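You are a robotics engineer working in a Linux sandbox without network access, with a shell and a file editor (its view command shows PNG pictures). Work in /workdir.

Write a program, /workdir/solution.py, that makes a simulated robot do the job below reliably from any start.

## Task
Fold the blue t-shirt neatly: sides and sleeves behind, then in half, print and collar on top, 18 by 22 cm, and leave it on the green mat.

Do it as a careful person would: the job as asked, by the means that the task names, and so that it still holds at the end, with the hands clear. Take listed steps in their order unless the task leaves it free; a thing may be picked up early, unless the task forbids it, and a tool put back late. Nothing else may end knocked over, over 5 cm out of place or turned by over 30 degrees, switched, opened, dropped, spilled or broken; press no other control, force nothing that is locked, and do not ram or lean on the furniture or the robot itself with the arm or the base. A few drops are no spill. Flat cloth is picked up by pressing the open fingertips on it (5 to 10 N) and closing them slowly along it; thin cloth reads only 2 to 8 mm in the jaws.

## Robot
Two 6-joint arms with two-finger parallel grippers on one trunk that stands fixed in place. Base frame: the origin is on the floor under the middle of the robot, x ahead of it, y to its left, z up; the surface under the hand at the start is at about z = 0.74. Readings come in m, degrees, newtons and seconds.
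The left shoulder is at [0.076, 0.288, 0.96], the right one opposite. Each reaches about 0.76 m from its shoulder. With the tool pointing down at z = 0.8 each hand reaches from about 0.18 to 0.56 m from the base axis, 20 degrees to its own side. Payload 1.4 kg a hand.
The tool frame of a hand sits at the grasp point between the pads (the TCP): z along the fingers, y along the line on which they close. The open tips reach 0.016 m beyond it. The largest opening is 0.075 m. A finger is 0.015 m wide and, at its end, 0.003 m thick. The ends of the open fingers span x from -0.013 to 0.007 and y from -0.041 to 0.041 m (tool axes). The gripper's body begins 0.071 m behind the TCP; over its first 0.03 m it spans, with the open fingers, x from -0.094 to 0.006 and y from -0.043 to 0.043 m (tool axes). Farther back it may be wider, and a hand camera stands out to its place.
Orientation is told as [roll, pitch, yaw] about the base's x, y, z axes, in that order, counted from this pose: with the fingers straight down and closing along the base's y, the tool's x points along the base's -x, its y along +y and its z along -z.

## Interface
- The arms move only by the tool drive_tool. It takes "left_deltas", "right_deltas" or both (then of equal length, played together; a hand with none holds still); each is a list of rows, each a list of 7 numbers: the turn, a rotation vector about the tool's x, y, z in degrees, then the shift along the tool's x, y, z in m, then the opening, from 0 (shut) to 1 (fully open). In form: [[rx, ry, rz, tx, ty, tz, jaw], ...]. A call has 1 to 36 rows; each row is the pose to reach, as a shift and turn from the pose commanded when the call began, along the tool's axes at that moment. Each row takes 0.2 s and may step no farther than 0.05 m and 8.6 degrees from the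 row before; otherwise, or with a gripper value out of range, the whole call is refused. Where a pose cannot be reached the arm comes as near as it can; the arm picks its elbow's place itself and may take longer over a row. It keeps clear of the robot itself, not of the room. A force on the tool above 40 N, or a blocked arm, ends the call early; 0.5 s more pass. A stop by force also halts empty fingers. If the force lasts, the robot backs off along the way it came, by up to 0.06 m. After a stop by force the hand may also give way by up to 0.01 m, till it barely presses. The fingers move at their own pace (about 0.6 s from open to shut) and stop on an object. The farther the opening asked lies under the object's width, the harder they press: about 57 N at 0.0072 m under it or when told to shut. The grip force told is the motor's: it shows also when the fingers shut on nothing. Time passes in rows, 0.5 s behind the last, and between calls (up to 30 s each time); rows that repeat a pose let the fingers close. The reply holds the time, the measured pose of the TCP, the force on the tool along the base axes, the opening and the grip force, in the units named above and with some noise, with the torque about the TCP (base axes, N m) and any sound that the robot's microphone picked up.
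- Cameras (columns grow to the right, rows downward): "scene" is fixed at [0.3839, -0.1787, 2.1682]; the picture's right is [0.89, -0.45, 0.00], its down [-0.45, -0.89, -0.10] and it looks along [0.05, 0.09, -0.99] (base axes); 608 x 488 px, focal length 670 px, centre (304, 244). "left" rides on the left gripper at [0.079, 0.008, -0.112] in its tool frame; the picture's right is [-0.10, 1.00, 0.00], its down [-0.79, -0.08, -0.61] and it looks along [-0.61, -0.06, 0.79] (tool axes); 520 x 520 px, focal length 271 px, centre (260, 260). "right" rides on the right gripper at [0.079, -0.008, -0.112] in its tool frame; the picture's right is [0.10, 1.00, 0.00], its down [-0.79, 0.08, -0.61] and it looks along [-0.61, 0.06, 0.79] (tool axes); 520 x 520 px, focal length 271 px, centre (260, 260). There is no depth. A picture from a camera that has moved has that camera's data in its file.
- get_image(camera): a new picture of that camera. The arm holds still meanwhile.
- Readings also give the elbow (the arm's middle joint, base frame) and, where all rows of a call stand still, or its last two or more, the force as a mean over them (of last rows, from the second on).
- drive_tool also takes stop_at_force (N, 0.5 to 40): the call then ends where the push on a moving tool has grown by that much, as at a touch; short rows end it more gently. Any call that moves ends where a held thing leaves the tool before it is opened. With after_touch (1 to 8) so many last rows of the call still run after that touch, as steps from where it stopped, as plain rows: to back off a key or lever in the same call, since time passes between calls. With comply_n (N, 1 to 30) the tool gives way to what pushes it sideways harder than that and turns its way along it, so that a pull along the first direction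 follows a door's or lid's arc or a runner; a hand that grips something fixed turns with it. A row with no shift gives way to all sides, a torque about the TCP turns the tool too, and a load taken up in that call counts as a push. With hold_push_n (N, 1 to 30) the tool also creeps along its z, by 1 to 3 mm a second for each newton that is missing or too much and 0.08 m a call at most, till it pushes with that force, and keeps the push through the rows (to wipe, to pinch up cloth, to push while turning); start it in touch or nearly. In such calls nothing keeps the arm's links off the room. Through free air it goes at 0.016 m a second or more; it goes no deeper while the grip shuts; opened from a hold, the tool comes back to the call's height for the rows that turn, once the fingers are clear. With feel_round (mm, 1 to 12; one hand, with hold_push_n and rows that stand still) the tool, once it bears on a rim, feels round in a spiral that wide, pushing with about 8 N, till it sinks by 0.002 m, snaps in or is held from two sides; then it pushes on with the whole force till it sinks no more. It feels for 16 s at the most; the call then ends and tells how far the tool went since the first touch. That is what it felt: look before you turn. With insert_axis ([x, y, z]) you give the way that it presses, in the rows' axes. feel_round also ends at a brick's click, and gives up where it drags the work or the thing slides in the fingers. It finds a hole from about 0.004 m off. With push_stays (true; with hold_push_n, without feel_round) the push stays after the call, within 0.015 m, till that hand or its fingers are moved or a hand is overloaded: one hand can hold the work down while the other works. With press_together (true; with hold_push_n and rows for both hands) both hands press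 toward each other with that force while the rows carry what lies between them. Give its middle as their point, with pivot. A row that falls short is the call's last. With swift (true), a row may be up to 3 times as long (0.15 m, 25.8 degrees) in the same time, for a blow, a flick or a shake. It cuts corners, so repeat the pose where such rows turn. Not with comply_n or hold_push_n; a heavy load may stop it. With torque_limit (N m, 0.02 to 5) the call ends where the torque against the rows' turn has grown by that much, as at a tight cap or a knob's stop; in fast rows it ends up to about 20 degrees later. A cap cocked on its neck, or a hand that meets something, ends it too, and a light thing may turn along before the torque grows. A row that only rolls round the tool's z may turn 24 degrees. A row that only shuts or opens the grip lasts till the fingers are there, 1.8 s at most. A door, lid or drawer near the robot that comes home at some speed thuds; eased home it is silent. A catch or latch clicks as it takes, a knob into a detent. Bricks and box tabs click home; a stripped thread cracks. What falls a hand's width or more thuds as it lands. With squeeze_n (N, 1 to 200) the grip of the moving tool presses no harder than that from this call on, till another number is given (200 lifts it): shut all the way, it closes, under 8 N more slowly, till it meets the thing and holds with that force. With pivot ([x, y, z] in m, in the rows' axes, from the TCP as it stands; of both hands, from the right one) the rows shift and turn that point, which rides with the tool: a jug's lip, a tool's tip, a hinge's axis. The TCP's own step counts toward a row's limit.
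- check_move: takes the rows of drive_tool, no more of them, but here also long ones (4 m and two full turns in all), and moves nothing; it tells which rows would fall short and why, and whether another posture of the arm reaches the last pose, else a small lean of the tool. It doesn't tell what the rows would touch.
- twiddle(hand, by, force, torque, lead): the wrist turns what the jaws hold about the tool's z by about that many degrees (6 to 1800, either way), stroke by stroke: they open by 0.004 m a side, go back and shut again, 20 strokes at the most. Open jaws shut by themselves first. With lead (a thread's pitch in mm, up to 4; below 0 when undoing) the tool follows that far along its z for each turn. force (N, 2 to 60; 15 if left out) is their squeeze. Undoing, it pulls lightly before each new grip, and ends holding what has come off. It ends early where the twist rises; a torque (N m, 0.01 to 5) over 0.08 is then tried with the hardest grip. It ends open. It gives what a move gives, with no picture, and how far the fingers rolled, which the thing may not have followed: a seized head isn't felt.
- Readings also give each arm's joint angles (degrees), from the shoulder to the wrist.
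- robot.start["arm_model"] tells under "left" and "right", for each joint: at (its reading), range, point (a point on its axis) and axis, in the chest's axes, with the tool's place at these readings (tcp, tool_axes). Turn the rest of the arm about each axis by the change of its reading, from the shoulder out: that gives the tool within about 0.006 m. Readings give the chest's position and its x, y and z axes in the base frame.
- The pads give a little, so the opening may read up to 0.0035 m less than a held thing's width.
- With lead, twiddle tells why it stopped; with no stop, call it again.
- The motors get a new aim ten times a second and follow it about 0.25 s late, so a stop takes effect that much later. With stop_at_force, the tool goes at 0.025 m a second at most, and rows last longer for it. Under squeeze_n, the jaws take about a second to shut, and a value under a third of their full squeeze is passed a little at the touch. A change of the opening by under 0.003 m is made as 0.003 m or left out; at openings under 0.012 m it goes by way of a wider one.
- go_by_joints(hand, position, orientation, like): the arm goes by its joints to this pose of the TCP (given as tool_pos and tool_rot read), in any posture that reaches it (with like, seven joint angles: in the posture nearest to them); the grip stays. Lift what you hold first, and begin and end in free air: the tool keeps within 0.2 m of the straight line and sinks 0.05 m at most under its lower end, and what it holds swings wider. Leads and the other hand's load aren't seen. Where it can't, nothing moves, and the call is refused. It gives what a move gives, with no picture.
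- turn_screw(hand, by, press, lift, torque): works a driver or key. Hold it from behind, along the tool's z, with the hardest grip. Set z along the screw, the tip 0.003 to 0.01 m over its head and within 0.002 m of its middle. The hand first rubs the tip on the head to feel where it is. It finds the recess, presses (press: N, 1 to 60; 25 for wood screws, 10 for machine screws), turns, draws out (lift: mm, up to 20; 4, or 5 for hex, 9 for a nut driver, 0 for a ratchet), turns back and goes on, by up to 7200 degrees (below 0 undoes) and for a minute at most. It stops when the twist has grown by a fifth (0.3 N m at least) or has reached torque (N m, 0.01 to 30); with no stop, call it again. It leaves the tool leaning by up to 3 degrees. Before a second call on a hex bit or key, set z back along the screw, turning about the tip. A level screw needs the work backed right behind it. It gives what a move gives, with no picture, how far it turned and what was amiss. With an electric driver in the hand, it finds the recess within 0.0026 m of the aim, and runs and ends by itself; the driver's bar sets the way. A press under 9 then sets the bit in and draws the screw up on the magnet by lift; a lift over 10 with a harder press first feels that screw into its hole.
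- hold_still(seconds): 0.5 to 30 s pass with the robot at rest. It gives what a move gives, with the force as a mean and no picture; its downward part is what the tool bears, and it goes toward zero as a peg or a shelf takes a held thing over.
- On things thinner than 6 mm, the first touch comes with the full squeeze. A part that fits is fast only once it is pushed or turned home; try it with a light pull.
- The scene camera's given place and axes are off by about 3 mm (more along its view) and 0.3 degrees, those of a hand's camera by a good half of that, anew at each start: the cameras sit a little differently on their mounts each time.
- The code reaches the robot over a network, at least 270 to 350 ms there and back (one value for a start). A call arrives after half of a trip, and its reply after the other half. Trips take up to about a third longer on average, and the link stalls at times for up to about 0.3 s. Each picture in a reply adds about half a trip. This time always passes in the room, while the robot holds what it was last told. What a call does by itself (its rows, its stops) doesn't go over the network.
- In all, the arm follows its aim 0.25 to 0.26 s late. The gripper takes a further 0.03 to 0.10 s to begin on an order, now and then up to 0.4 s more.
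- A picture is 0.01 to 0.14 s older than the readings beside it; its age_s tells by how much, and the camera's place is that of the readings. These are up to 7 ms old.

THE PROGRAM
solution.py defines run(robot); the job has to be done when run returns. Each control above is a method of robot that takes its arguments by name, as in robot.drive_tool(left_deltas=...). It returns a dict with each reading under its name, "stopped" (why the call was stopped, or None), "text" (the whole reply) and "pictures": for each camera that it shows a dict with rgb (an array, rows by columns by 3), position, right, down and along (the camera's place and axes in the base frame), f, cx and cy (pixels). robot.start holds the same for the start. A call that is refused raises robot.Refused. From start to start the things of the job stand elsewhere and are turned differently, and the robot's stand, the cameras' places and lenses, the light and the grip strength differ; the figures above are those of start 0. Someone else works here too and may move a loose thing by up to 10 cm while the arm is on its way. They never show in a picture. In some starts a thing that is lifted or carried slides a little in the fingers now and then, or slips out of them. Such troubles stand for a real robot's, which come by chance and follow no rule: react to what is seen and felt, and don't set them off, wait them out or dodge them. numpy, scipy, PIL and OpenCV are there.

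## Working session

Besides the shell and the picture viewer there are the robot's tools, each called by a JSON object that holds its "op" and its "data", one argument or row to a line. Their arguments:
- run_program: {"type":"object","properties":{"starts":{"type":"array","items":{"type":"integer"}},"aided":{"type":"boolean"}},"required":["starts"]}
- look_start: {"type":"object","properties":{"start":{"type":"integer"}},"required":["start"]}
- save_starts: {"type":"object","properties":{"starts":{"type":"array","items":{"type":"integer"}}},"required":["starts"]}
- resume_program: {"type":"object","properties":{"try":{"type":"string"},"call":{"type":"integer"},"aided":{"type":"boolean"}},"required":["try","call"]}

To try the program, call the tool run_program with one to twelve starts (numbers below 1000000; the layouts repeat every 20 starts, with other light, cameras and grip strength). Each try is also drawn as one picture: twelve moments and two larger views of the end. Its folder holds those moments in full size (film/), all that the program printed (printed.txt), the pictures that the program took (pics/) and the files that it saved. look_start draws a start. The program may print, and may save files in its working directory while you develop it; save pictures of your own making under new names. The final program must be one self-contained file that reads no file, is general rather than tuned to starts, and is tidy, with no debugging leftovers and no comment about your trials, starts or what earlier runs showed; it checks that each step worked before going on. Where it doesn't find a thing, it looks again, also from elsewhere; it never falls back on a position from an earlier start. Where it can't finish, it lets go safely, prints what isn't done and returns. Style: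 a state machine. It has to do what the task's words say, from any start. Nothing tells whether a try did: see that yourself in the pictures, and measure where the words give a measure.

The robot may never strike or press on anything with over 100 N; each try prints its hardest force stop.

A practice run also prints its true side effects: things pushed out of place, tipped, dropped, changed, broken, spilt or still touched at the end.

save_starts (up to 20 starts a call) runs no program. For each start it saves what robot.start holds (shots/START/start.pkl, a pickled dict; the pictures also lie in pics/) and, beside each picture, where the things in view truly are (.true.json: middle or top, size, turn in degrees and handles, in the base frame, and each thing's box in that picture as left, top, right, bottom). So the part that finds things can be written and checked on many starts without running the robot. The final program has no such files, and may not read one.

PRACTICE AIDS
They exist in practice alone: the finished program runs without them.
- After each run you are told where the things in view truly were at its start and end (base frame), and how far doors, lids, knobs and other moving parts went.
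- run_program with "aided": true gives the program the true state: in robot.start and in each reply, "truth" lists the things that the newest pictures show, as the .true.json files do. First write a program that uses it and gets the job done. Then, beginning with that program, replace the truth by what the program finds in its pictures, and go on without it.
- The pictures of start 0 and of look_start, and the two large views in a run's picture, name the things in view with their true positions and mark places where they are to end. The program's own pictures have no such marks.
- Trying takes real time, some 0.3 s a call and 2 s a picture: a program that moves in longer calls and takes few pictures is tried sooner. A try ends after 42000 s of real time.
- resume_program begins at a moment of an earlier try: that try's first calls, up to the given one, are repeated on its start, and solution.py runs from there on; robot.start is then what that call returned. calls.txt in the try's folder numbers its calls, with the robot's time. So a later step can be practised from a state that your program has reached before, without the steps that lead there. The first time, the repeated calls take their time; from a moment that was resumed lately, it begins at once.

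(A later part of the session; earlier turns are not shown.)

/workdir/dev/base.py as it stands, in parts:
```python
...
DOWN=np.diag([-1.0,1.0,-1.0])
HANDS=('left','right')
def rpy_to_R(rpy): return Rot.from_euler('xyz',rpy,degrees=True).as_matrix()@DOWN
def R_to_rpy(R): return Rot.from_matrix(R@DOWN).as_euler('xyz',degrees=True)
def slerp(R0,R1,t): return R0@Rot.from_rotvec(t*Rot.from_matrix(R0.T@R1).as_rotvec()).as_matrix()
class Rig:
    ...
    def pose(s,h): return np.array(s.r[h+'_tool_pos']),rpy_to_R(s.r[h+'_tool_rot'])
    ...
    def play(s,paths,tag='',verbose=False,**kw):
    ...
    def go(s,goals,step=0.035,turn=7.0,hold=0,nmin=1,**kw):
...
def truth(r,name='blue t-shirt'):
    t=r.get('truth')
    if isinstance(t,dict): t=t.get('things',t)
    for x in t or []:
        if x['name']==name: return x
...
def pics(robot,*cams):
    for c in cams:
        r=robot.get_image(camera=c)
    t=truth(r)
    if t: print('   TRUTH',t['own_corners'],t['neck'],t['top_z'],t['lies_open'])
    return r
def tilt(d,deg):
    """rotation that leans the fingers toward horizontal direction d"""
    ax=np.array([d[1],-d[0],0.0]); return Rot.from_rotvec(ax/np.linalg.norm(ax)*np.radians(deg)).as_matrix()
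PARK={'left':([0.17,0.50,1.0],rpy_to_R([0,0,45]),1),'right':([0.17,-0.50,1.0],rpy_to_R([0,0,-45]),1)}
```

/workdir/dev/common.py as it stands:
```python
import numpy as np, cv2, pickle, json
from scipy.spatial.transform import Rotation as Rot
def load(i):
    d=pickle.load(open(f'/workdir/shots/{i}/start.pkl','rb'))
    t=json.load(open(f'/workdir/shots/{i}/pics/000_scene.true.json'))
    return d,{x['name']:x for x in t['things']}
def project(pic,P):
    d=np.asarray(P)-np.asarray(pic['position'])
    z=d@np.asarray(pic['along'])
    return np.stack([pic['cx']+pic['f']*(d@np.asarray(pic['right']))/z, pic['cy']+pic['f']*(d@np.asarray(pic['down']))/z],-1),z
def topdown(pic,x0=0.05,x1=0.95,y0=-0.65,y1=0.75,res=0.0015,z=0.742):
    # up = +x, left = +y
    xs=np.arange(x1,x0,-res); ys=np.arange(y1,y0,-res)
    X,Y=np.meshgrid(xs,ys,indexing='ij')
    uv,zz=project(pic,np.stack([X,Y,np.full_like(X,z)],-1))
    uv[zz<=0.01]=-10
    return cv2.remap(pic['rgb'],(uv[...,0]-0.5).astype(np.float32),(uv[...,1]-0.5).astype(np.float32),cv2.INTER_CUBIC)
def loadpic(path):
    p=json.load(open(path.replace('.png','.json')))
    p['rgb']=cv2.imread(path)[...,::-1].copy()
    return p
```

View /workdir/pics/m.png

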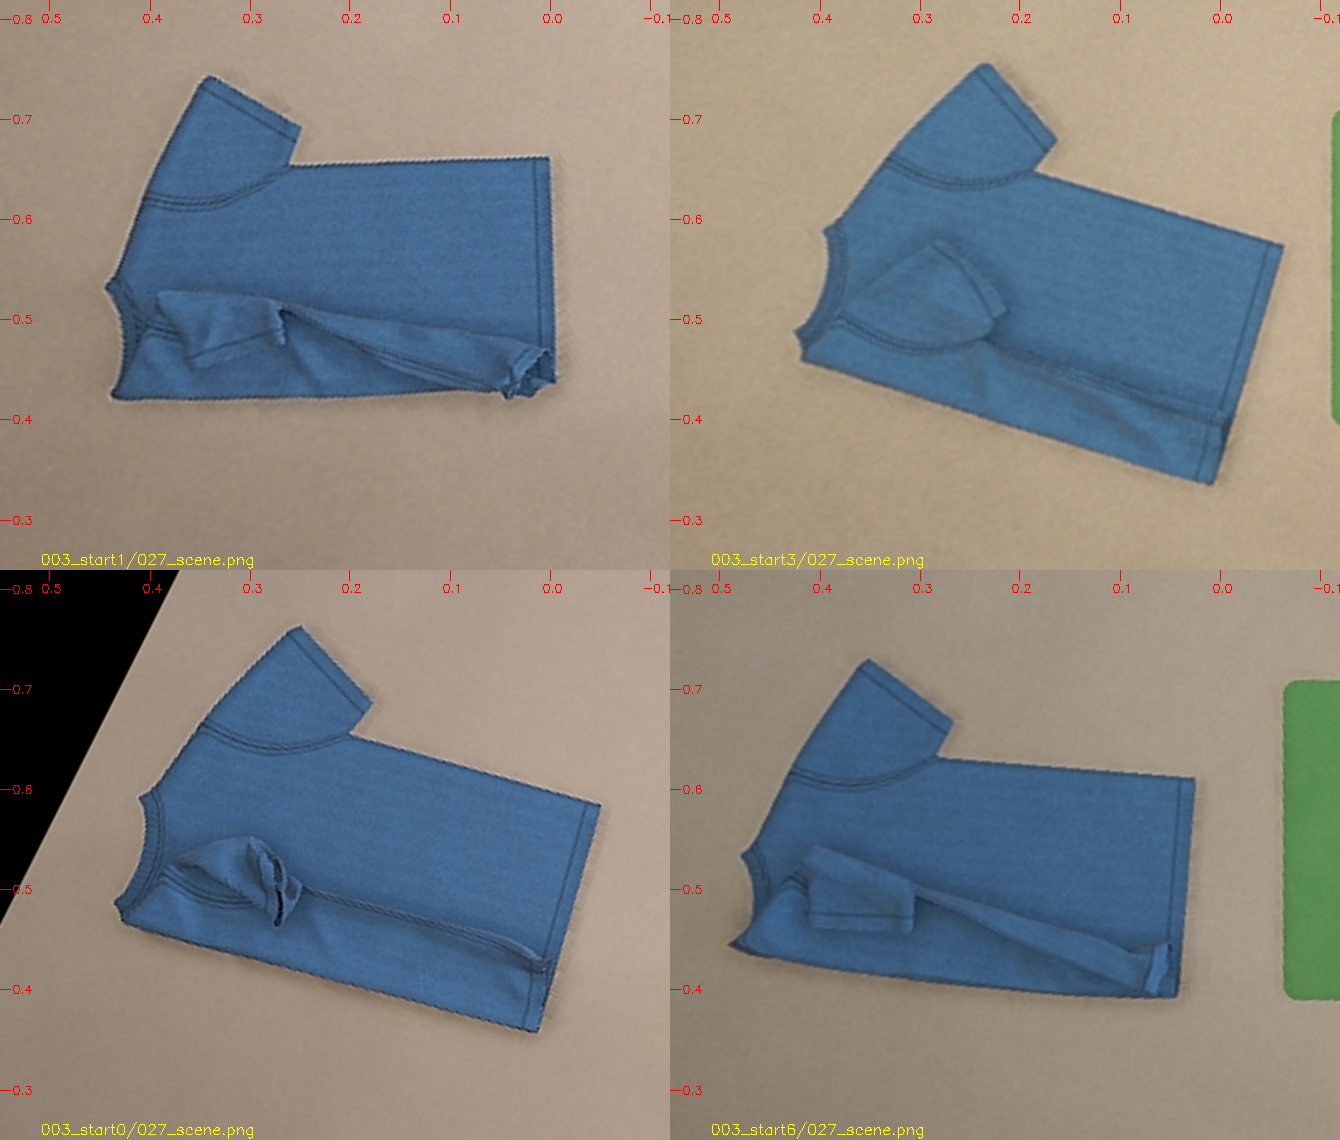

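View /workdir/pics/m2.png

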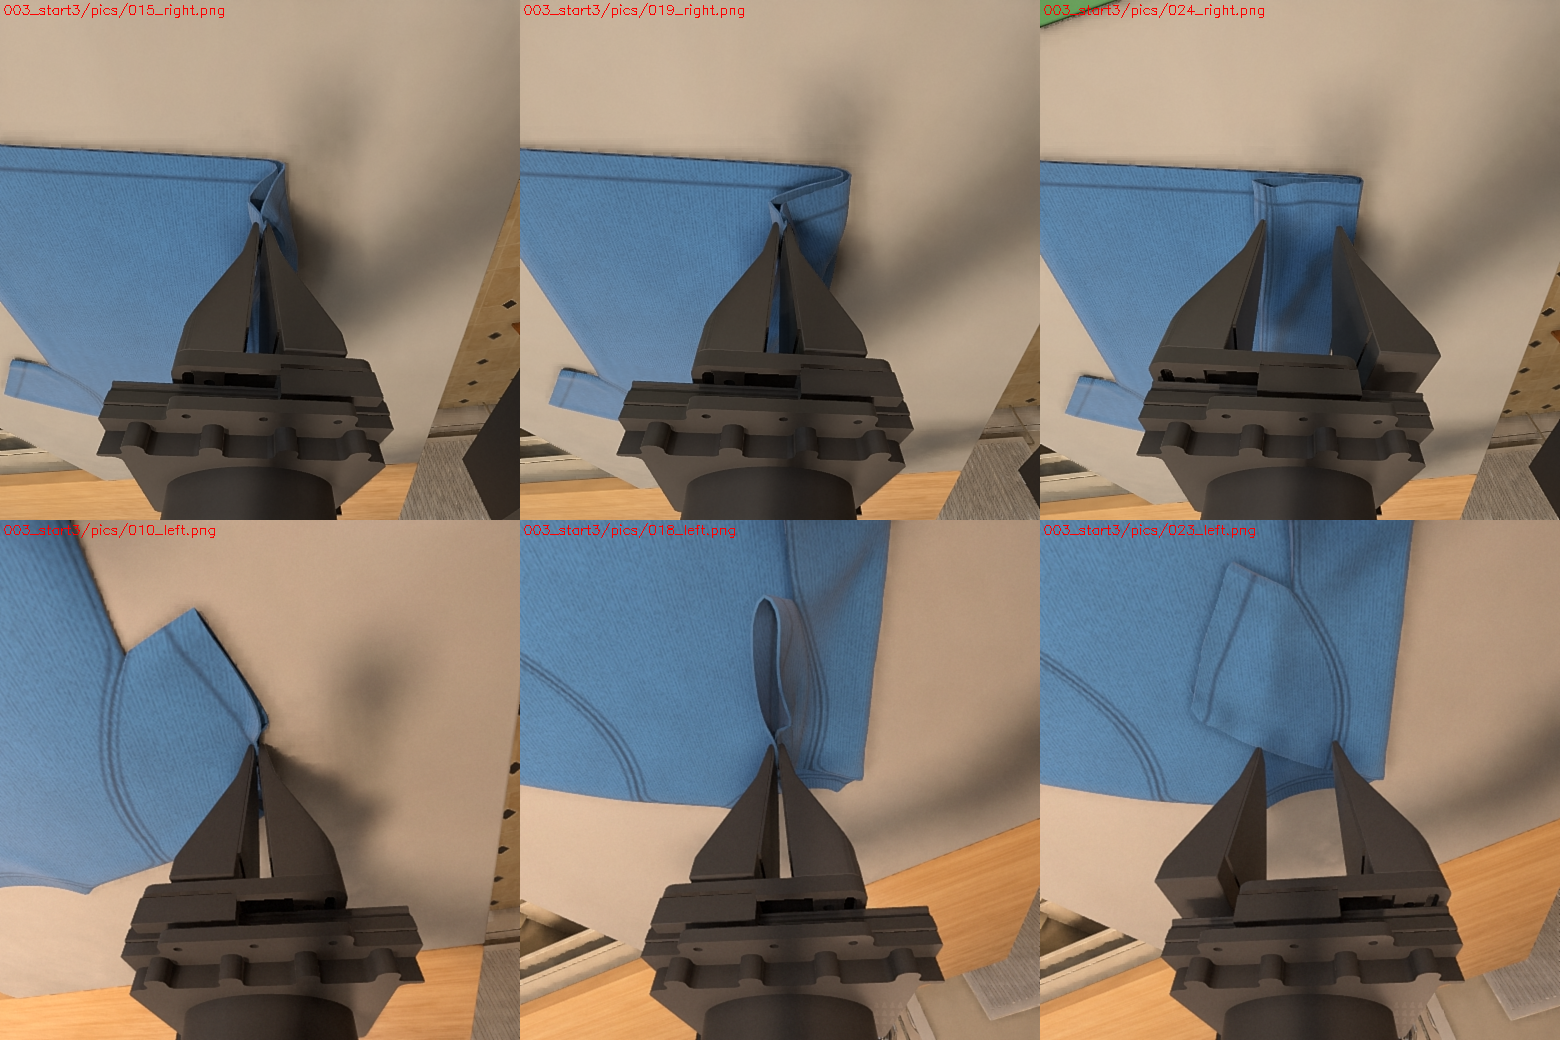

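```bash
cd /workdir && cat > dev/e3.py <<'EOF'
def run(robot):
    g=Rig(robot)
    g.go({'right':PARK['right'],'left':([0.32,0.35,0.9],rpy_to_R([0,0,0]),0.6)},tag='park',step=0.048,turn=8.4)
    def probe(h,poses,tag):
        p0,R0=g.cmd[h]
        rows=[[*map(float,Rot.from_matrix(R0.T@R).as_rotvec(degrees=True)),*map(float,R0.T@(np.array(p)-p0)),0.6] for p,R in poses]
        try:
            r=robot.check_move(**{h+'_deltas':rows}); print(tag,'::',r['text'], [k for k in r if k not in('text','truth')])
        except robot.Refused as e: print(tag,'refused',e)
    xs=np.arange(0.30,0.12,-0.01)
    print('row k -> x=0.31-0.01k')
    for y in (0.35,0.5):
      for yaw,lean in [(90,0),(-70,0),(70,0),(110,0),(45,0),(0,0),(0,20),(0,35)]:
        if y==0.5 and yaw not in (90,70,110): continue
        R=tilt([-1,0],lean)@rpy_to_R([0,0,yaw])
        probe('left',[([x,y,0.745],R) for x in xs],f'y={y} yaw={yaw} lean={lean}')
    for z in (0.8,0.85,0.9,0.95,1.0):
        probe('left',[([x,0.3,z],rpy_to_R([0,0,90])) for x in xs],f'y=.3 z={z} yaw=90')
    xs=np.arange(0.45,0.63,0.01)
    print('row k -> x=0.44+0.01k')
    probe('left',[([x,0.26,0.745],rpy_to_R([0,0,90])) for x in xs],f'far yaw=90')
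    probe('left',[([x,0.34,0.745],rpy_to_R([0,0,-90])) for x in xs],f'far yaw=-90')
EOF
sed -i 's/ax=np.array(\[d\[1\],-d\[0\],0.0\])/ax=np.array([d[1],-d[0],0.0],float)/' dev/base.py
cat dev/base.py dev/e3.py > solution.py; python3 -c "
exec(open('dev/base.py').read())
print(tilt([1,0],20)@DOWN[:,2])"
```

```text
[ 0.34202014  0.         -0.93969262]
```

{"op": "run_program", "data": {
  "starts": [14],
  "aided": true
}}

```text
start 14: the program ran to its end; ended at 9 s after 19 calls; force stops 0; side effects: none; picture: runs/004_start14/film.png
truly, at the start (base frame, m): green mat top [0.5, -0.202, 0.743], turned -90.0 degrees; blue t-shirt middle [0.435, 0.254, 0.742], its own corners (two of the hem, then the upper outer ends) [[0.599, 0.02, 0.742], [0.266, 0.025, 0.742], [0.184, 0.372, 0.743], [0.689, 0.366, 0.743]], the middle of its top edge [0.438, 0.457, 0.742], 100% lying open
truly, at the end (base frame, m): green mat top [0.5, -0.202, 0.743], turned -90.0 degrees; blue t-shirt middle [0.435, 0.254, 0.742], its own corners (two of the hem, then the upper outer ends) [[0.599, 0.02, 0.742], [0.266, 0.025, 0.742], [0.184, 0.372, 0.743], [0.689, 0.366, 0.743]], the middle of its top edge [0.438, 0.457, 0.742], 100% lying open
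ear posture reaches the last pose from here; it does with the tool turned by [-14.0, -6.0, 0.0] degrees about the base axes) ['stopped', 'left hand would fall short', 'pictures']
y=0.5 yaw=110 lean=0 :: left hand would fall short: row 16, 17, 18 (row 16: the arm would meet the robot's body; short by 0.005 m and 0.0 degrees; no clear posture reaches the last pose from here; it does with the tool turned by [-6.0, -14.0, 0.0] degrees about the base axes) ['stopped', 'left hand would fall short', 'pictures']
y=.3 z=0.8 yaw=90 :: left hand would fall short: row 11, 12, 13, 14, 15, 16, 17, 18 (row 11: the arm would meet the robot's body; short by 0.013 m and 0.0 degrees; no clear posture reaches the last pose from here) ['stopped', 'left hand would fall short', 'pictures']
y=.3 z=0.85 yaw=90 :: left hand would fall short: row 12, 13, 14, 15, 16, 17, 18 (row 12: the arm would meet the robot's body; short by 0.005 m and 0.0 degrees; no clear posture reaches the last pose from here) ['stopped', 'left hand would fall short', 'pictures']
y=.3 z=0.9 yaw=90 :: left hand would fall short: row 14, 15, 16, 17, 18 (row 14: the arm would meet the robot's body; short by 0.008 m and 0.0 degrees; no clear posture reaches the last pose from here) ['stopped', 'left hand would fall short', 'pictures']
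y=.3 z=0.95 yaw=90 :: left hand would fall short: row 16, 17, 18 (row 16: the arm would meet the robot's body; short by 0.012 m and 0.0 degrees; no clear posture reaches the last pose from here) ['stopped', 'left hand would fall short', 'pictures']
y=.3 z=1.0 yaw=90 :: left hand would fall short: row 13, 14, 15, 16, 17, 18 (row 13: joint 4 at its end (1 is at the shoulder); short by 0.009 m and 0.0 degrees; no clear posture reaches the last pose from here) ['stopped', 'left hand would fall short', 'pictures']
row k -> x=0.44+0.01k
far yaw=90 :: left hand would fall short: row 16, 17, 18 (row 16: the arm can't take that pose from this posture; short by 0.004 m and 0.0 degrees; no clear posture reaches the last pose from here; it does with the tool turned by [0.0, -15.0, 0.0] degrees about the base axes) ['stopped', 'left hand would fall short', 'pictures']
far yaw=-90 :: left hand would fall short: row 16, 17, 18 (row 16: the arm can't take that pose from this posture; short by 0.004 m and 0.0 degrees; no clear posture reaches the last pose from here; it does with the tool turned by [11.0, -11.0, 0.0] degrees about the base axes) ['stopped', 'left hand would fall short', 'pictures']
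```

```bash
cd /workdir; cut -c1-700 runs/004_start14/printed.txt
```

```text
[park] t=2.5 stopped=None pics=[]
   right: pos [ 0.1709 -0.4996  0.9982] err [ 0.9  0.4 -1.8] rot [-0.4, -0.6, -45.0] cmdrot [  0.   0. -45.] F [-2.1, 3.1, -2.1] M [-0.06, -0.02, -0.02] gap 0.075 gf 0.1 q [-58.2, -0.8, 0.0, 101.1, 79.0, 90.3, -13.2]
   left: pos [0.3195 0.3505 0.9002] err [-0.5  0.5  0.2] rot [0.7, 0.6, 0.1] cmdrot [-0.  0. -0.] F [5.2, -1.5, 1.4] M [0.03, 0.11, 0.07] gap 0.0451 gf 0.1 q [-9.0, 10.9, 0.0, 111.1, 58.4, 90.8, -8.9]
row k -> x=0.31-0.01k
y=0.35 yaw=90 lean=0 :: left hand would fall short: row 11, 12, 13, 14, 15, 16, 17, 18 (row 11: the arm would meet the robot's body; short by 0.013 m and 0.0 degrees; no clear posture reaches the last pose from here) ['stopped', 'left hand would fall short', 'pictures']
y=0.35 yaw=-70 lean=0 :: left hand would fall short: row 11, 12, 13, 14, 15, 16, 17, 18 (row 11: the arm would meet the robot's body; short by 0.011 m and 0.0 degrees; no clear posture reaches the last pose from here) ['stopped', 'left hand would fall short', 'pictures']
y=0.35 yaw=70 lean=0 :: left hand would fall short: row 10, 11, 12, 13, 14, 15, 16, 17, 18 (row 10: the arm would meet the robot's body; short by 0.004 m and 0.0 degrees; no clear posture reaches the last pose from here) ['stopped', 'left hand would fall short', 'pictures']
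y=0.35 yaw=110 lean=0 :: left hand would fall short: row 8, 9, 10, 11, 12, 13, 14, 15, 16, 17, 18 (row 8: the arm would meet the robot's body; short by 0.011 m and 0.0 degrees; no clear posture reaches the last pose from here) ['stopped', 'left hand would fall short', 'pictures']
y=0.35 yaw=45 lean=0 :: left hand would fall short: row 8, 9, 10, 11, 12, 13, 14, 15, 16, 17, 18 (row 8: the arm would meet the robot's body; short by 0.012 m and 0.0 degrees; no clear posture reaches the last pose from here) ['stopped', 'left hand would fall short', 'pictures']
y=0.35 yaw=0 lean=0 :: left hand would fall short: row 6, 7, 8, 9, 10, 11, 12, 13, 14, 15, 16, 17, 18 (row 6: the arm would meet the robot's body; short by 0.009 m and 0.0 degrees; no clear posture reaches the last pose from here) ['stopped', 'left hand would fall short', 'pictures']
y=0.35 yaw=0 lean=20 :: left hand would fall short: row 16, 17, 18 (row 16: the arm would meet the robot's body; short by 0.004 m and 0.0 degrees; no clear posture reaches the last pose from here; it does with the tool turned by [0.0, 30.0, 0.0] degrees about the base axes) ['stopped', 'left hand would fall short', 'pictures']
y=0.35 yaw=0 lean=35 :: left hand would fall short: row 18 (row 18: the arm would meet the robot's body; short by 0.01 m and 0.0 degrees; no clear posture reaches the last pose from here; it does with the tool turned by [-9.0, 11.0, 6.0] degrees about the base axes) ['stopped', 'left hand would fall short', 'pictures']
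y=0.5 yaw=90 lean=0 :: left hand would fall short: row 13, 14, 15, 16, 17, 18 (row 13: the arm would meet the robot's body; short by 0.005 m and 0.0 degrees; no clear posture reaches the last pose from here; it does with the tool turned by [-11.0, -11.0, 0.0] degrees about the base axes) ['stopped', 'left hand would fall short', 'pictures']
y=0.5 yaw=70 lean=0 :: left hand would fall short: row 10, 11, 12, 13, 14, 15, 16, 17, 18 (row 10: the arm would meet the robot's body; short by 0.004 m and 0.0 degrees; no clear posture reaches the last pose from here; it does with the tool turned by [-14.0, -6.0, 0.0] degrees about the base axes) ['stopped', 'left hand would fall short', 'pictures']
y=0.5 yaw=110 lean=0 :: left hand would fall short: row 16, 17, 18 (row 16: the arm would meet the robot's body; short by 0.005 m and 0.0 degrees; no clear posture reaches the last pose from here; it does with the tool turned by [-6.0, -14.0, 0.0] degrees about the base axes) ['stopped', 'left hand would fall short', 'pictures']
y=.3 z=0.8 yaw=90 :: left hand would fall short: row 11, 12, 13, 14, 15, 16, 17, 18 (row 11: the arm would meet the robot's body; short by 0.013 m and 0.0 degrees; no clear posture reaches the last pose from here) ['stopped', 'left hand would fall short', 'pictures']
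y=.3 z=0.85 yaw=90 :: left hand would fall short: row 12, 13, 14, 15, 16, 17, 18 (row 12: the arm would meet the robot's body; short by 0.005 m and 0.0 degrees; no clear posture reaches the last pose from here) ['stopped', 'left hand would fall short', 'pictures']
y=.3 z=0.9 yaw=90 :: left hand would fall short: row 14, 15, 16, 17, 18 (row 14: the arm would meet the robot's body; short by 0.008 m and 0.0 degrees; no clear posture reaches the last pose from here) ['stopped', 'left hand would fall short', 'pictures']
y=.3 z=0.95 yaw=90 :: left hand would fall short: row 16, 17, 18 (row 16: the arm would meet the robot's body; short by 0.012 m and 0.0 degrees; no clear posture reaches the last pose from here) ['stopped', 'left hand would fall short', 'pictures']
y=.3 z=1.0 yaw=90 :: left hand would fall short: row 13, 14, 15, 16, 17, 18 (row 13: joint 4 at its end (1 is at the shoulder); short by 0.009 m and 0.0 degrees; no clear posture reaches the last pose from here) ['stopped', 'left hand would fall short', 'pictures']
row k -> x=0.44+0.01k
far yaw=90 :: left hand would fall short: row 16, 17, 18 (row 16: the arm can't take that pose from this posture; short by 0.004 m and 0.0 degrees; no clear posture reaches the last pose from here; it does with the tool turned by [0.0, -15.0, 0.0] degrees about the base axes) ['stopped', 'left hand would fall short', 'pictures']
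far yaw=-90 :: left hand would fall short: row 16, 17, 18 (row 16: the arm can't take that pose from this posture; short by 0.004 m and 0.0 degrees; no clear posture reaches the last pose from here; it does with the tool turned by [11.0, -11.0, 0.0] degrees about the base axes) ['stopped', 'left hand would fall short', 'pictures']
```

```bash
cd /workdir && cat >> dev/base.py <<'EOF'
class Arm:
    """Closed-form joint angles for a tool pose."""
    def __init__(s,model,chest):
        pt=np.array(model['point'])+chest; ax=np.array(model['axis'],float)
        s.at=np.array(model['at']); s.range=np.array(model['range'])
        R=np.array(model['tool_axes']).T
        wrist=pt[6]+ax[6]*((pt[5]-pt[6])@ax[6])
        s.base=pt[0][:2]; s.offset=R.T@(wrist-np.array(model['tcp'])-chest)
        s.sign1=ax[0][2]; s.sign6=np.sign(ax[6]@R[:,2])
        s.az0=np.arctan2(*(wrist[:2]-s.base)[::-1]); out=np.array([np.cos(s.az0),np.sin(s.az0)])
        P=np.array([[(p[:2]-s.base)@out,p[2]] for p in (pt[1],pt[3],pt[4],wrist)])
        s.shoulder=P[0]; d=np.diff(P,axis=0); s.L=np.hypot(*d.T)
        s.a0=np.arctan2(d[:,1],d[:,0])
        s.pitch0,s.side0,s.roll0=s._hand(s.az0,R)
    def _hand(s,az,R):
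        out=np.array([np.cos(az),np.sin(az),0]); side=np.array([-out[1],out[0],0]); z=R[:,2]
        pitch=np.arctan2(z[2],z@out); a5=-np.sin(pitch)*out+np.cos(pitch)*np.array([0,0,1.0])
        return pitch,np.arcsin(z@side),np.arctan2(R[:,1]@a5,-R[:,0]@a5)
    def joints(s,p,R):
        w=p+R@s.offset; d=w[:2]-s.base; az=np.arctan2(d[1],d[0])
        pitch,side,roll=s._hand(az,R); a3=s.a0[2]+pitch-s.pitch0
        e=np.array([np.hypot(*d),w[2]])-s.L[2]*np.array([np.cos(a3),np.sin(a3)])-s.shoulder
        c=(e@e-s.L[0]**2-s.L[1]**2)/(2*s.L[0]*s.L[1])
        if abs(c)>1: return None
        b=np.arccos(c); a1=np.arctan2(e[1],e[0])+np.arctan2(s.L[1]*np.sin(b),s.L[0]+s.L[1]*np.cos(b))
        da=np.array([a1,a1-b,a3])-s.a0
        dq=[s.sign1*(az-s.az0),-da[0],0,da[0]-da[1],da[1]-da[2],0,s.sign6*(roll-s.roll0)]
        q=s.at+np.degrees(dq); q[6]=(q[6]+180)%360-180
        return q
    def ok(s,p,R,elbow=28):
        q=s.joints(p,R)
        return q is not None and q[3]>elbow and q[4]<84 and abs(q[6])<114
    def lean(s,p,R,d=None,most=50,elbow=28):
        p=np.array(p,float)
        if d is None: d=p[:2]-s.base
        for a in np.arange(0,most,1.0):
            Q=tilt(d,a)@R
            if s.ok(p,Q,elbow): return Q
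        print('UNREACHABLE',p,R_to_rpy(R)); return Q
    def lean_grasp(s,p,R):
        d=R[:2,0]*np.sign(R[:2,0]@(np.array(p[:2])-s.base))
        return s.lean(p,R,d,40)
def arms(robot): return {h:Arm(robot.start['arm_model'][h],np.array(robot.start['chest position'])) for h in HANDS}
def resample(paths,step=0.03,turn=7.0):
    """paths: hand -> list of (p,R,jaw) starting with the present pose"""
    n=len(next(iter(paths.values()))); out={h:[] for h in paths}
    for k in range(1,n):
        m=1
        for h,P in paths.items():
            m=max(m,int(np.ceil(np.linalg.norm(P[k][0]-P[k-1][0])/step)),int(np.ceil(np.degrees(Rot.from_matrix(P[k-1][1].T@P[k][1]).magnitude())/turn)))
        for h,P in paths.items():
            for t in np.arange(1,m+1)/m:
                out[h].append((P[k-1][0]+t*(P[k][0]-P[k-1][0]),slerp(P[k-1][1],P[k][1],t),P[k-1][2]+t*(P[k][2]-P[k-1][2])))
    return out
def follow(g,paths,step=0.03,turn=7.0,**kw):
    r=g.play(resample({h:[(*g.cmd[h],g.jaw[h])]+[(np.array(p,float),R,j) for p,R,j in P] for h,P in paths.items()},step,turn),**kw)
    for l in r['text'].split('\n'):
        if 'reach' in l: print('   !!',l)
    return r
EOF
python3 - <<'EOF'
import sys; sys.path.insert(0,'dev')
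from common import *; from kin import Kin
exec(open('dev/base.py').read())
d,t=load(3)
rng=np.random.default_rng(0)
for h in HANDS:
    K=Kin(d['arm_model'][h],np.array(d['chest position'])); A=Arm(d['arm_model'][h],np.array(d['chest position']))
    for _ in range(5):
        q=np.radians([rng.uniform(-60,60),rng.uniform(10,70),rng.uniform(30,140),rng.uniform(10,70),rng.uniform(60,120),rng.uniform(-100,100)])
        p,R=K.fk(q); print(h,np.degrees(q).round(1),A.joints(p,R).round(1))
EOF
```

```text
left [ 16.4  26.2  34.5  11.  108.8  82.6] [16.4 26.2  0.  34.5 11.  89.5 82.5]
left [ 12.8  53.8  89.8  66.1 109.  -99.5] [ 12.8  53.8   0.   89.8  66.1  89.5 -99.5]
left [ 42.9  12.  110.3  20.5 111.8   8.3] [ 42.9  12.    0.  110.3  20.5  89.5   8.3]
left [-24.   35.4  33.1  17.5 100.2  29.4] [-24.   35.4   0.   33.1  17.5  89.5  29.4]
left [ 13.8  33.  139.7  68.9 101.1  30.1] [ 13.9  33.    0.  139.7  68.9  89.5  30.1]
right [ 22.6  33.3  44.9  53.3  91.5 -38. ] [ 22.6  33.3   0.   44.9  53.3  89.5 -37.9]
right [ -1.7  63.4 132.7  31.5  94.3 -35.6] [ -1.7  63.4   0.  132.7  31.5  89.5 -35.6]
right [11.3 30.3 73.1 63.4 73.6 24.6] [11.3 30.3  0.  73.1 63.4 89.5 24.6]
right [-49.9  60.  116.6  24.4 112.6 -88.3] [-49.9  60.    0.  116.6  24.4  89.5 -88.3]
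right [-19.7  19.   79.5  57.8  73.8 -89.6] [-19.7  19.    0.   79.5  57.8  89.5 -89.6]
```

```bash
cd /workdir && cat >> dev/base.py <<'EOF'
TPL=np.array([[0.1665,0],[-0.1665,0],[-0.252,0.3465],[0.252,0.3465],[0,0.4345]])
class Frame:
    def __init__(s,o,ang): s.o=np.array(o,float); s.ang=ang; s.u=np.array([np.cos(ang),np.sin(ang)]); s.v=np.array([-s.u[1],s.u[0]]); s.yaw=np.degrees(ang)
    def __call__(s,a,b,z=None):
        p=s.o+a*s.u+b*s.v
        return p if z is None else np.r_[p,z]
    def local(s,p): d=np.array(p[:2])-s.o; return np.array([d@s.u,d@s.v])
def tframe(r,idx):
    sh=truth(r); P=np.array(sh['own_corners']+[sh['neck']])[idx,:2]; T=TPL[idx]
    a=T-T.mean(0); b=P-P.mean(0); ang=np.arctan2((a[:,0]*b[:,1]-a[:,1]*b[:,0]).sum(),(a*b).sum())
    f=Frame([0,0],ang); f.o=P.mean(0)-f(*T.mean(0)); print('   FRAME',f.o.round(4),round(f.yaw,1)); return f
ZT=0.757
def pen(A,p): return 0.004+0.06*np.sum((np.array(p[:2])-A.base)**2)
def travel(g,A,goals,zs=0.87):
    """to points above the goals, lifting first"""
    paths={}
    for h,(p,R,j) in goals.items():
        p0,R0=g.cmd[h]; up=np.r_[p0[:2],max(p0[2],0.84)]
        top=np.r_[p[:2],0.82]
        paths[h]=[(up,A[h].lean(up,R0),g.jaw[h]),(top,A[h].lean(top,R),j),(p,R,j),(p,R,j)]
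    follow(g,paths,step=0.045,turn=8.3,tag='travel')
def grasp(robot,g,A,spec,G=0.045,look=True):
    """spec: hand -> (edge point, outward normal, yaw, depth)"""
    P={};R={}
    for h,(e,n,yaw,depth) in spec.items():
        P[h]=e-n*depth+n*G/2
        R[h]=A[h].lean_grasp(np.r_[P[h],0.77],rpy_to_R([0,0,yaw]))
    travel(g,A,{h:(np.r_[P[h],0.782],R[h],G/0.075) for h in spec})
    for h in spec:
        e=g.pose(h)[0]-g.cmd[h][0]; P[h]=P[h]-e[:2]
    Z={h:0.741+0.016*abs(R[h][2,2])+0.008*np.hypot(R[h][0,2],R[h][1,2])-pen(A[h],P[h]) for h in spec}
    g.go({h:(np.r_[P[h],Z[h]],R[h],G/0.075) for h in spec},tag='press',step=0.012,hold=1)
    if look: pics(robot,*spec)
    g.go({h:(np.r_[P[h]-spec[h][1]*(G/2),Z[h]],R[h],0) for h in spec},tag='close',nmin=6,hold=1)
    return pics(robot,*spec)
def release(robot,g,A,hands):
    g.go({h:(g.cmd[h][0],g.cmd[h][1],0.45) for h in hands},tag='open')
    follow(g,{h:[(g.cmd[h][0]+[0,0,0.07],A[h].lean(g.cmd[h][0]+[0,0,0.07],g.cmd[h][1]),0.45)] for h in hands},tag='up',step=0.03)
    return pics(robot,*hands)
def park(robot,g,A):
    follow(g,{h:[(np.r_[0.3,0.35*s,0.95],rpy_to_R([0,0,45*s]),g.jaw[h]),([0.17,0.50*s,1.0],rpy_to_R([0,0,45*s]),0.6)] for h,s in zip(HANDS,(1,-1))},step=0.048,turn=8.4,tag='park')
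    return pics(robot,'scene')
def slide(robot,g,A,pts,yaw,ends,z0=0.0):
    R={h:A[h].lean_grasp(np.r_[max(pts[h],ends[h],key=lambda p:np.linalg.norm(p-A[h].base)),0.77],rpy_to_R([0,0,yaw])) for h in pts}
    travel(g,A,{h:(np.r_[pts[h],0.785+z0],R[h],0.7) for h in pts})
    Z=lambda h,p: z0+0.741+0.016*abs(R[h][2,2])+0.008*np.hypot(R[h][0,2],R[h][1,2])-pen(A[h],p)
    g.go({h:(np.r_[pts[h],Z(h,pts[h])],R[h],0.7) for h in pts},tag='press',step=0.012,hold=1)
    pics(robot,*pts)
    follow(g,{h:[(np.r_[ends[h],Z(h,ends[h])],R[h],0.7)] for h in pts},step=0.012,tag='slide')
    pics(robot,*pts)
    follow(g,{h:[(np.r_[ends[h],0.82],A[h].lean(np.r_[ends[h],0.82],R[h]),0.7)] for h in pts},step=0.02,tag='up')
    return pics(robot,'scene')
def side_spec(f,s):
    return {'left':(f(s*0.253,0.334),s*f.u,f.yaw+90,0.026),'right':(f(s*0.1665,0.018),s*f.u,f.yaw+90,0.024)}
def arc(g,A,f,s,hands=HANDS,t0=0.0,F=0.09,zend=0.03,lean=0):
    paths={}
    for h in hands:
        e,b={'left':(0.253,0.334),'right':(0.1665,0.018)}[h]
        L=e-0.018-F  # cloth between the fold line and the fingertips
        xe=np.sqrt(max((L-0.008)**2-zend**2,1e-4))
        paths[h]=[]
        for t in np.arange(1,13)/12:
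            if t<t0: continue
            th=np.pi*t
            x=L*np.cos(th) if t<0.5 else xe*np.cos(th)
            z=0.85*L*np.sin(th); z=z if t<0.5 else zend+(0.85*L-zend)*np.sin(th)
            p=f(s*(F+x),b,ZT+0.004+z)
            R=tilt(s*f.u,lean*t)@rpy_to_R([0,0,f.yaw+90])
            paths[h].append((p,A[h].lean(p,R),0))
    return paths
EOF
cat > dev/e4.py <<'EOF'
def run(robot):
    g=Rig(robot); A=arms(robot)
    key=round(truth(robot.start)['centre'][0]*1000)
    var={435:'ab',409:'ac',490:'b',503:'c',493:'d',479:'d'}[key]; print('VARIANT',var)
    f=tframe(robot.start,[0,1,2,3,4])
    if 'a' in var:
        pts={'left':f(0.09,0.34),'right':f(0.05,0.05)}
        r=slide(robot,g,A,pts,f.yaw,{'left':pts['left']+[0.065,-0.02],'right':pts['right']+[0.04,-0.02]})
        f=tframe(r,[0,1,2,3,4])
    r=grasp(robot,g,A,side_spec(f,-1))
    f=tframe(r,[0,3,4])
    goal=Frame([0.335,np.clip(f.o[1],-0.1,0.0)],np.radians(3))
    if 'd' in var:
        H=0.16
        P={'left':goal(-0.10,0.334,ZT+H+0.085),'right':goal(-0.10,0.018,ZT+H)}
        R=rpy_to_R([0,0,goal.yaw+90])
        paths={h:[(g.cmd[h][0]*[1,1,0]+[0,0,0.77],g.cmd[h][1],0),(P[h],R,0)] for h in HANDS}
        follow(g,paths,step=0.015,tag='liftdrag')
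        r=pics(robot,'left','right','scene'); f=tframe(r,[0,3])
        follow(g,arc(g,A,f,-1,t0=0.5),step=0.015,tag='over')
    else:
        follow(g,arc(g,A,f,-1),tag='over',step=0.025)
    pics(robot,'left','right')
    release(robot,g,A,HANDS)
    r=park(robot,g,A); f=tframe(r,[0,3,4])
    if 'b' in var:
        r=slide(robot,g,A,{'left':f(-0.05,0.36),'right':f(-0.05,0.05)},f.yaw,{'left':goal(-0.05,0.36),'right':goal(-0.05,0.05)},z0=0.002)
        r=park(robot,g,A); f=tframe(r,[0,3,4])
    if 'c' in var:
        grasp(robot,g,A,{'left':(f(-0.09,0.38),-f.u,f.yaw+90,0.024),'right':(f(-0.09,0.04),-f.u,f.yaw+90,0.024)})
        R=rpy_to_R([0,0,goal.yaw+90])
        follow(g,{h:[(g.cmd[h][0]*[1,1,0]+[0,0,0.766],g.cmd[h][1],0),(goal(-0.08,b,0.766),R,0)] for h,b in (('left',0.38),('right',0.04))},step=0.015,tag='drag')
        pics(robot,'left','right')
        release(robot,g,A,HANDS)
        r=park(robot,g,A); f=tframe(r,[0,3,4])
    r=grasp(robot,g,A,side_spec(f,1))
    f2=tframe(r,[0,3,4]); 
    follow(g,arc(g,A,f,1,lean=10),tag='over',step=0.025)
    pics(robot,'left','right')
    release(robot,g,A,HANDS)
    r=park(robot,g,A)
    n=np.array(truth(r)['neck'][:2]); f.o=f.o+n-f(0,0.4345)
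    r=grasp(robot,g,A,{'left':(f(0,0.4345),f.v,f.yaw,0.026)})
    L=0.2; path=[]
    for t in np.arange(1,17)/16:
        th=np.pi*t; z=0.9*L*np.sin(th); z=z if t<0.5 else 0.04+(0.9*L-0.04)*np.sin(th)
        p=f(0,0.218+L*np.cos(th)*(1 if t<0.5 else 0.92),ZT+0.004+z)
        path.append((p,A['left'].lean(p,tilt(f.v,30*t)@rpy_to_R([0,0,f.yaw])),0))
    follow(g,{'left':path[:8]},tag='half',step=0.03); pics(robot,'left','scene')
    follow(g,{'left':path[8:12]},tag='half',step=0.03); pics(robot,'left','scene')
    follow(g,{'left':path[12:]},tag='half',step=0.03); pics(robot,'left','scene')
    release(robot,g,A,['left'])
    park(robot,g,A)
EOF
cat dev/base.py dev/e4.py > solution.py
cat > dev/fake.py <<'EOF'
import sys,pickle,json,numpy as np
sys.path.insert(0,'/workdir/dev')
from common import load
from scipy.spatial.transform import Rotation as Rot
class Fake:
    """kinematic stand-in that checks the row limits"""
    class Refused(Exception): pass
    def __init__(s,i):
        d,t=load(i); d['truth']=list(t.values()); s.start=d; s.r=dict(d); s.t=0
        s.D=np.diag([-1.,1,-1])
        s.c={h:(np.array(d[h+'_tool_pos']),Rot.from_euler('xyz',d[h+'_tool_rot'],degrees=True).as_matrix()@s.D) for h in ('left','right')}
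    def get_image(s,camera): s.t+=0.45; return dict(s.r)
    def drive_tool(s,**kw):
        s.r=dict(s.r)
        for h in ('left','right'):
            rows=kw.get(h+'_deltas')
            if rows is None: continue
            a=np.vstack([np.zeros(7),rows]); assert len(rows)<=36
            assert np.linalg.norm(np.diff(a[:,3:6],axis=0),axis=1).max()<=0.05
            rr=Rot.from_rotvec(a[:,:3],degrees=True); assert np.degrees((rr[:-1].inv()*rr[1:]).magnitude()).max()<=8.6
            p,R=s.c[h]; s.c[h]=(p+R@a[-1,3:6],R@rr[-1].as_matrix())
            s.r[h+'_tool_pos']=s.c[h][0].tolist(); s.r[h+'_tool_rot']=Rot.from_matrix(s.c[h][1]@s.D).as_euler('xyz',degrees=True).round(1).tolist()
        s.t+=0.2*len(rows)+0.85; s.r['time_s']=round(s.t,1)
        return s.r
if __name__=='__main__':
    ns={}; exec(open('/workdir/solution.py').read(),ns)
    for i in sys.argv[1:]:
        print('=====',i); f=Fake(int(i)); ns['run'](f); print('T',f.t)
EOF
python3 dev/fake.py 14 17 3 1 0 6 | grep -E "=====|^T |Error|UNREACH" | cut -c1-100 | awk '!/UNREACH/{print} /UNREACH/{n++} END{print n}'
```

```text
===== 14
2
Traceback (most recent call last):
  File "/workdir/dev/fake.py", line 28, in <module>
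    print('=====',i); f=Fake(int(i)); ns['run'](f); print('T',f.t)
                                      ~~~~~~~~~^^^
  File "<string>", line 238, in run
  File "<string>", line 153, in grasp
  File "<string>", line 146, in travel
  File "<string>", line 122, in follow
  File "<string>", line 31, in play
  File "/workdir/dev/fake.py", line 23, in drive_tool
    s.t+=0.2*len(rows)+0.85; s.r['time_s']=round(s.t,1)
             ~~~^^^^^^
TypeError: object of type 'NoneType' has no len()
```

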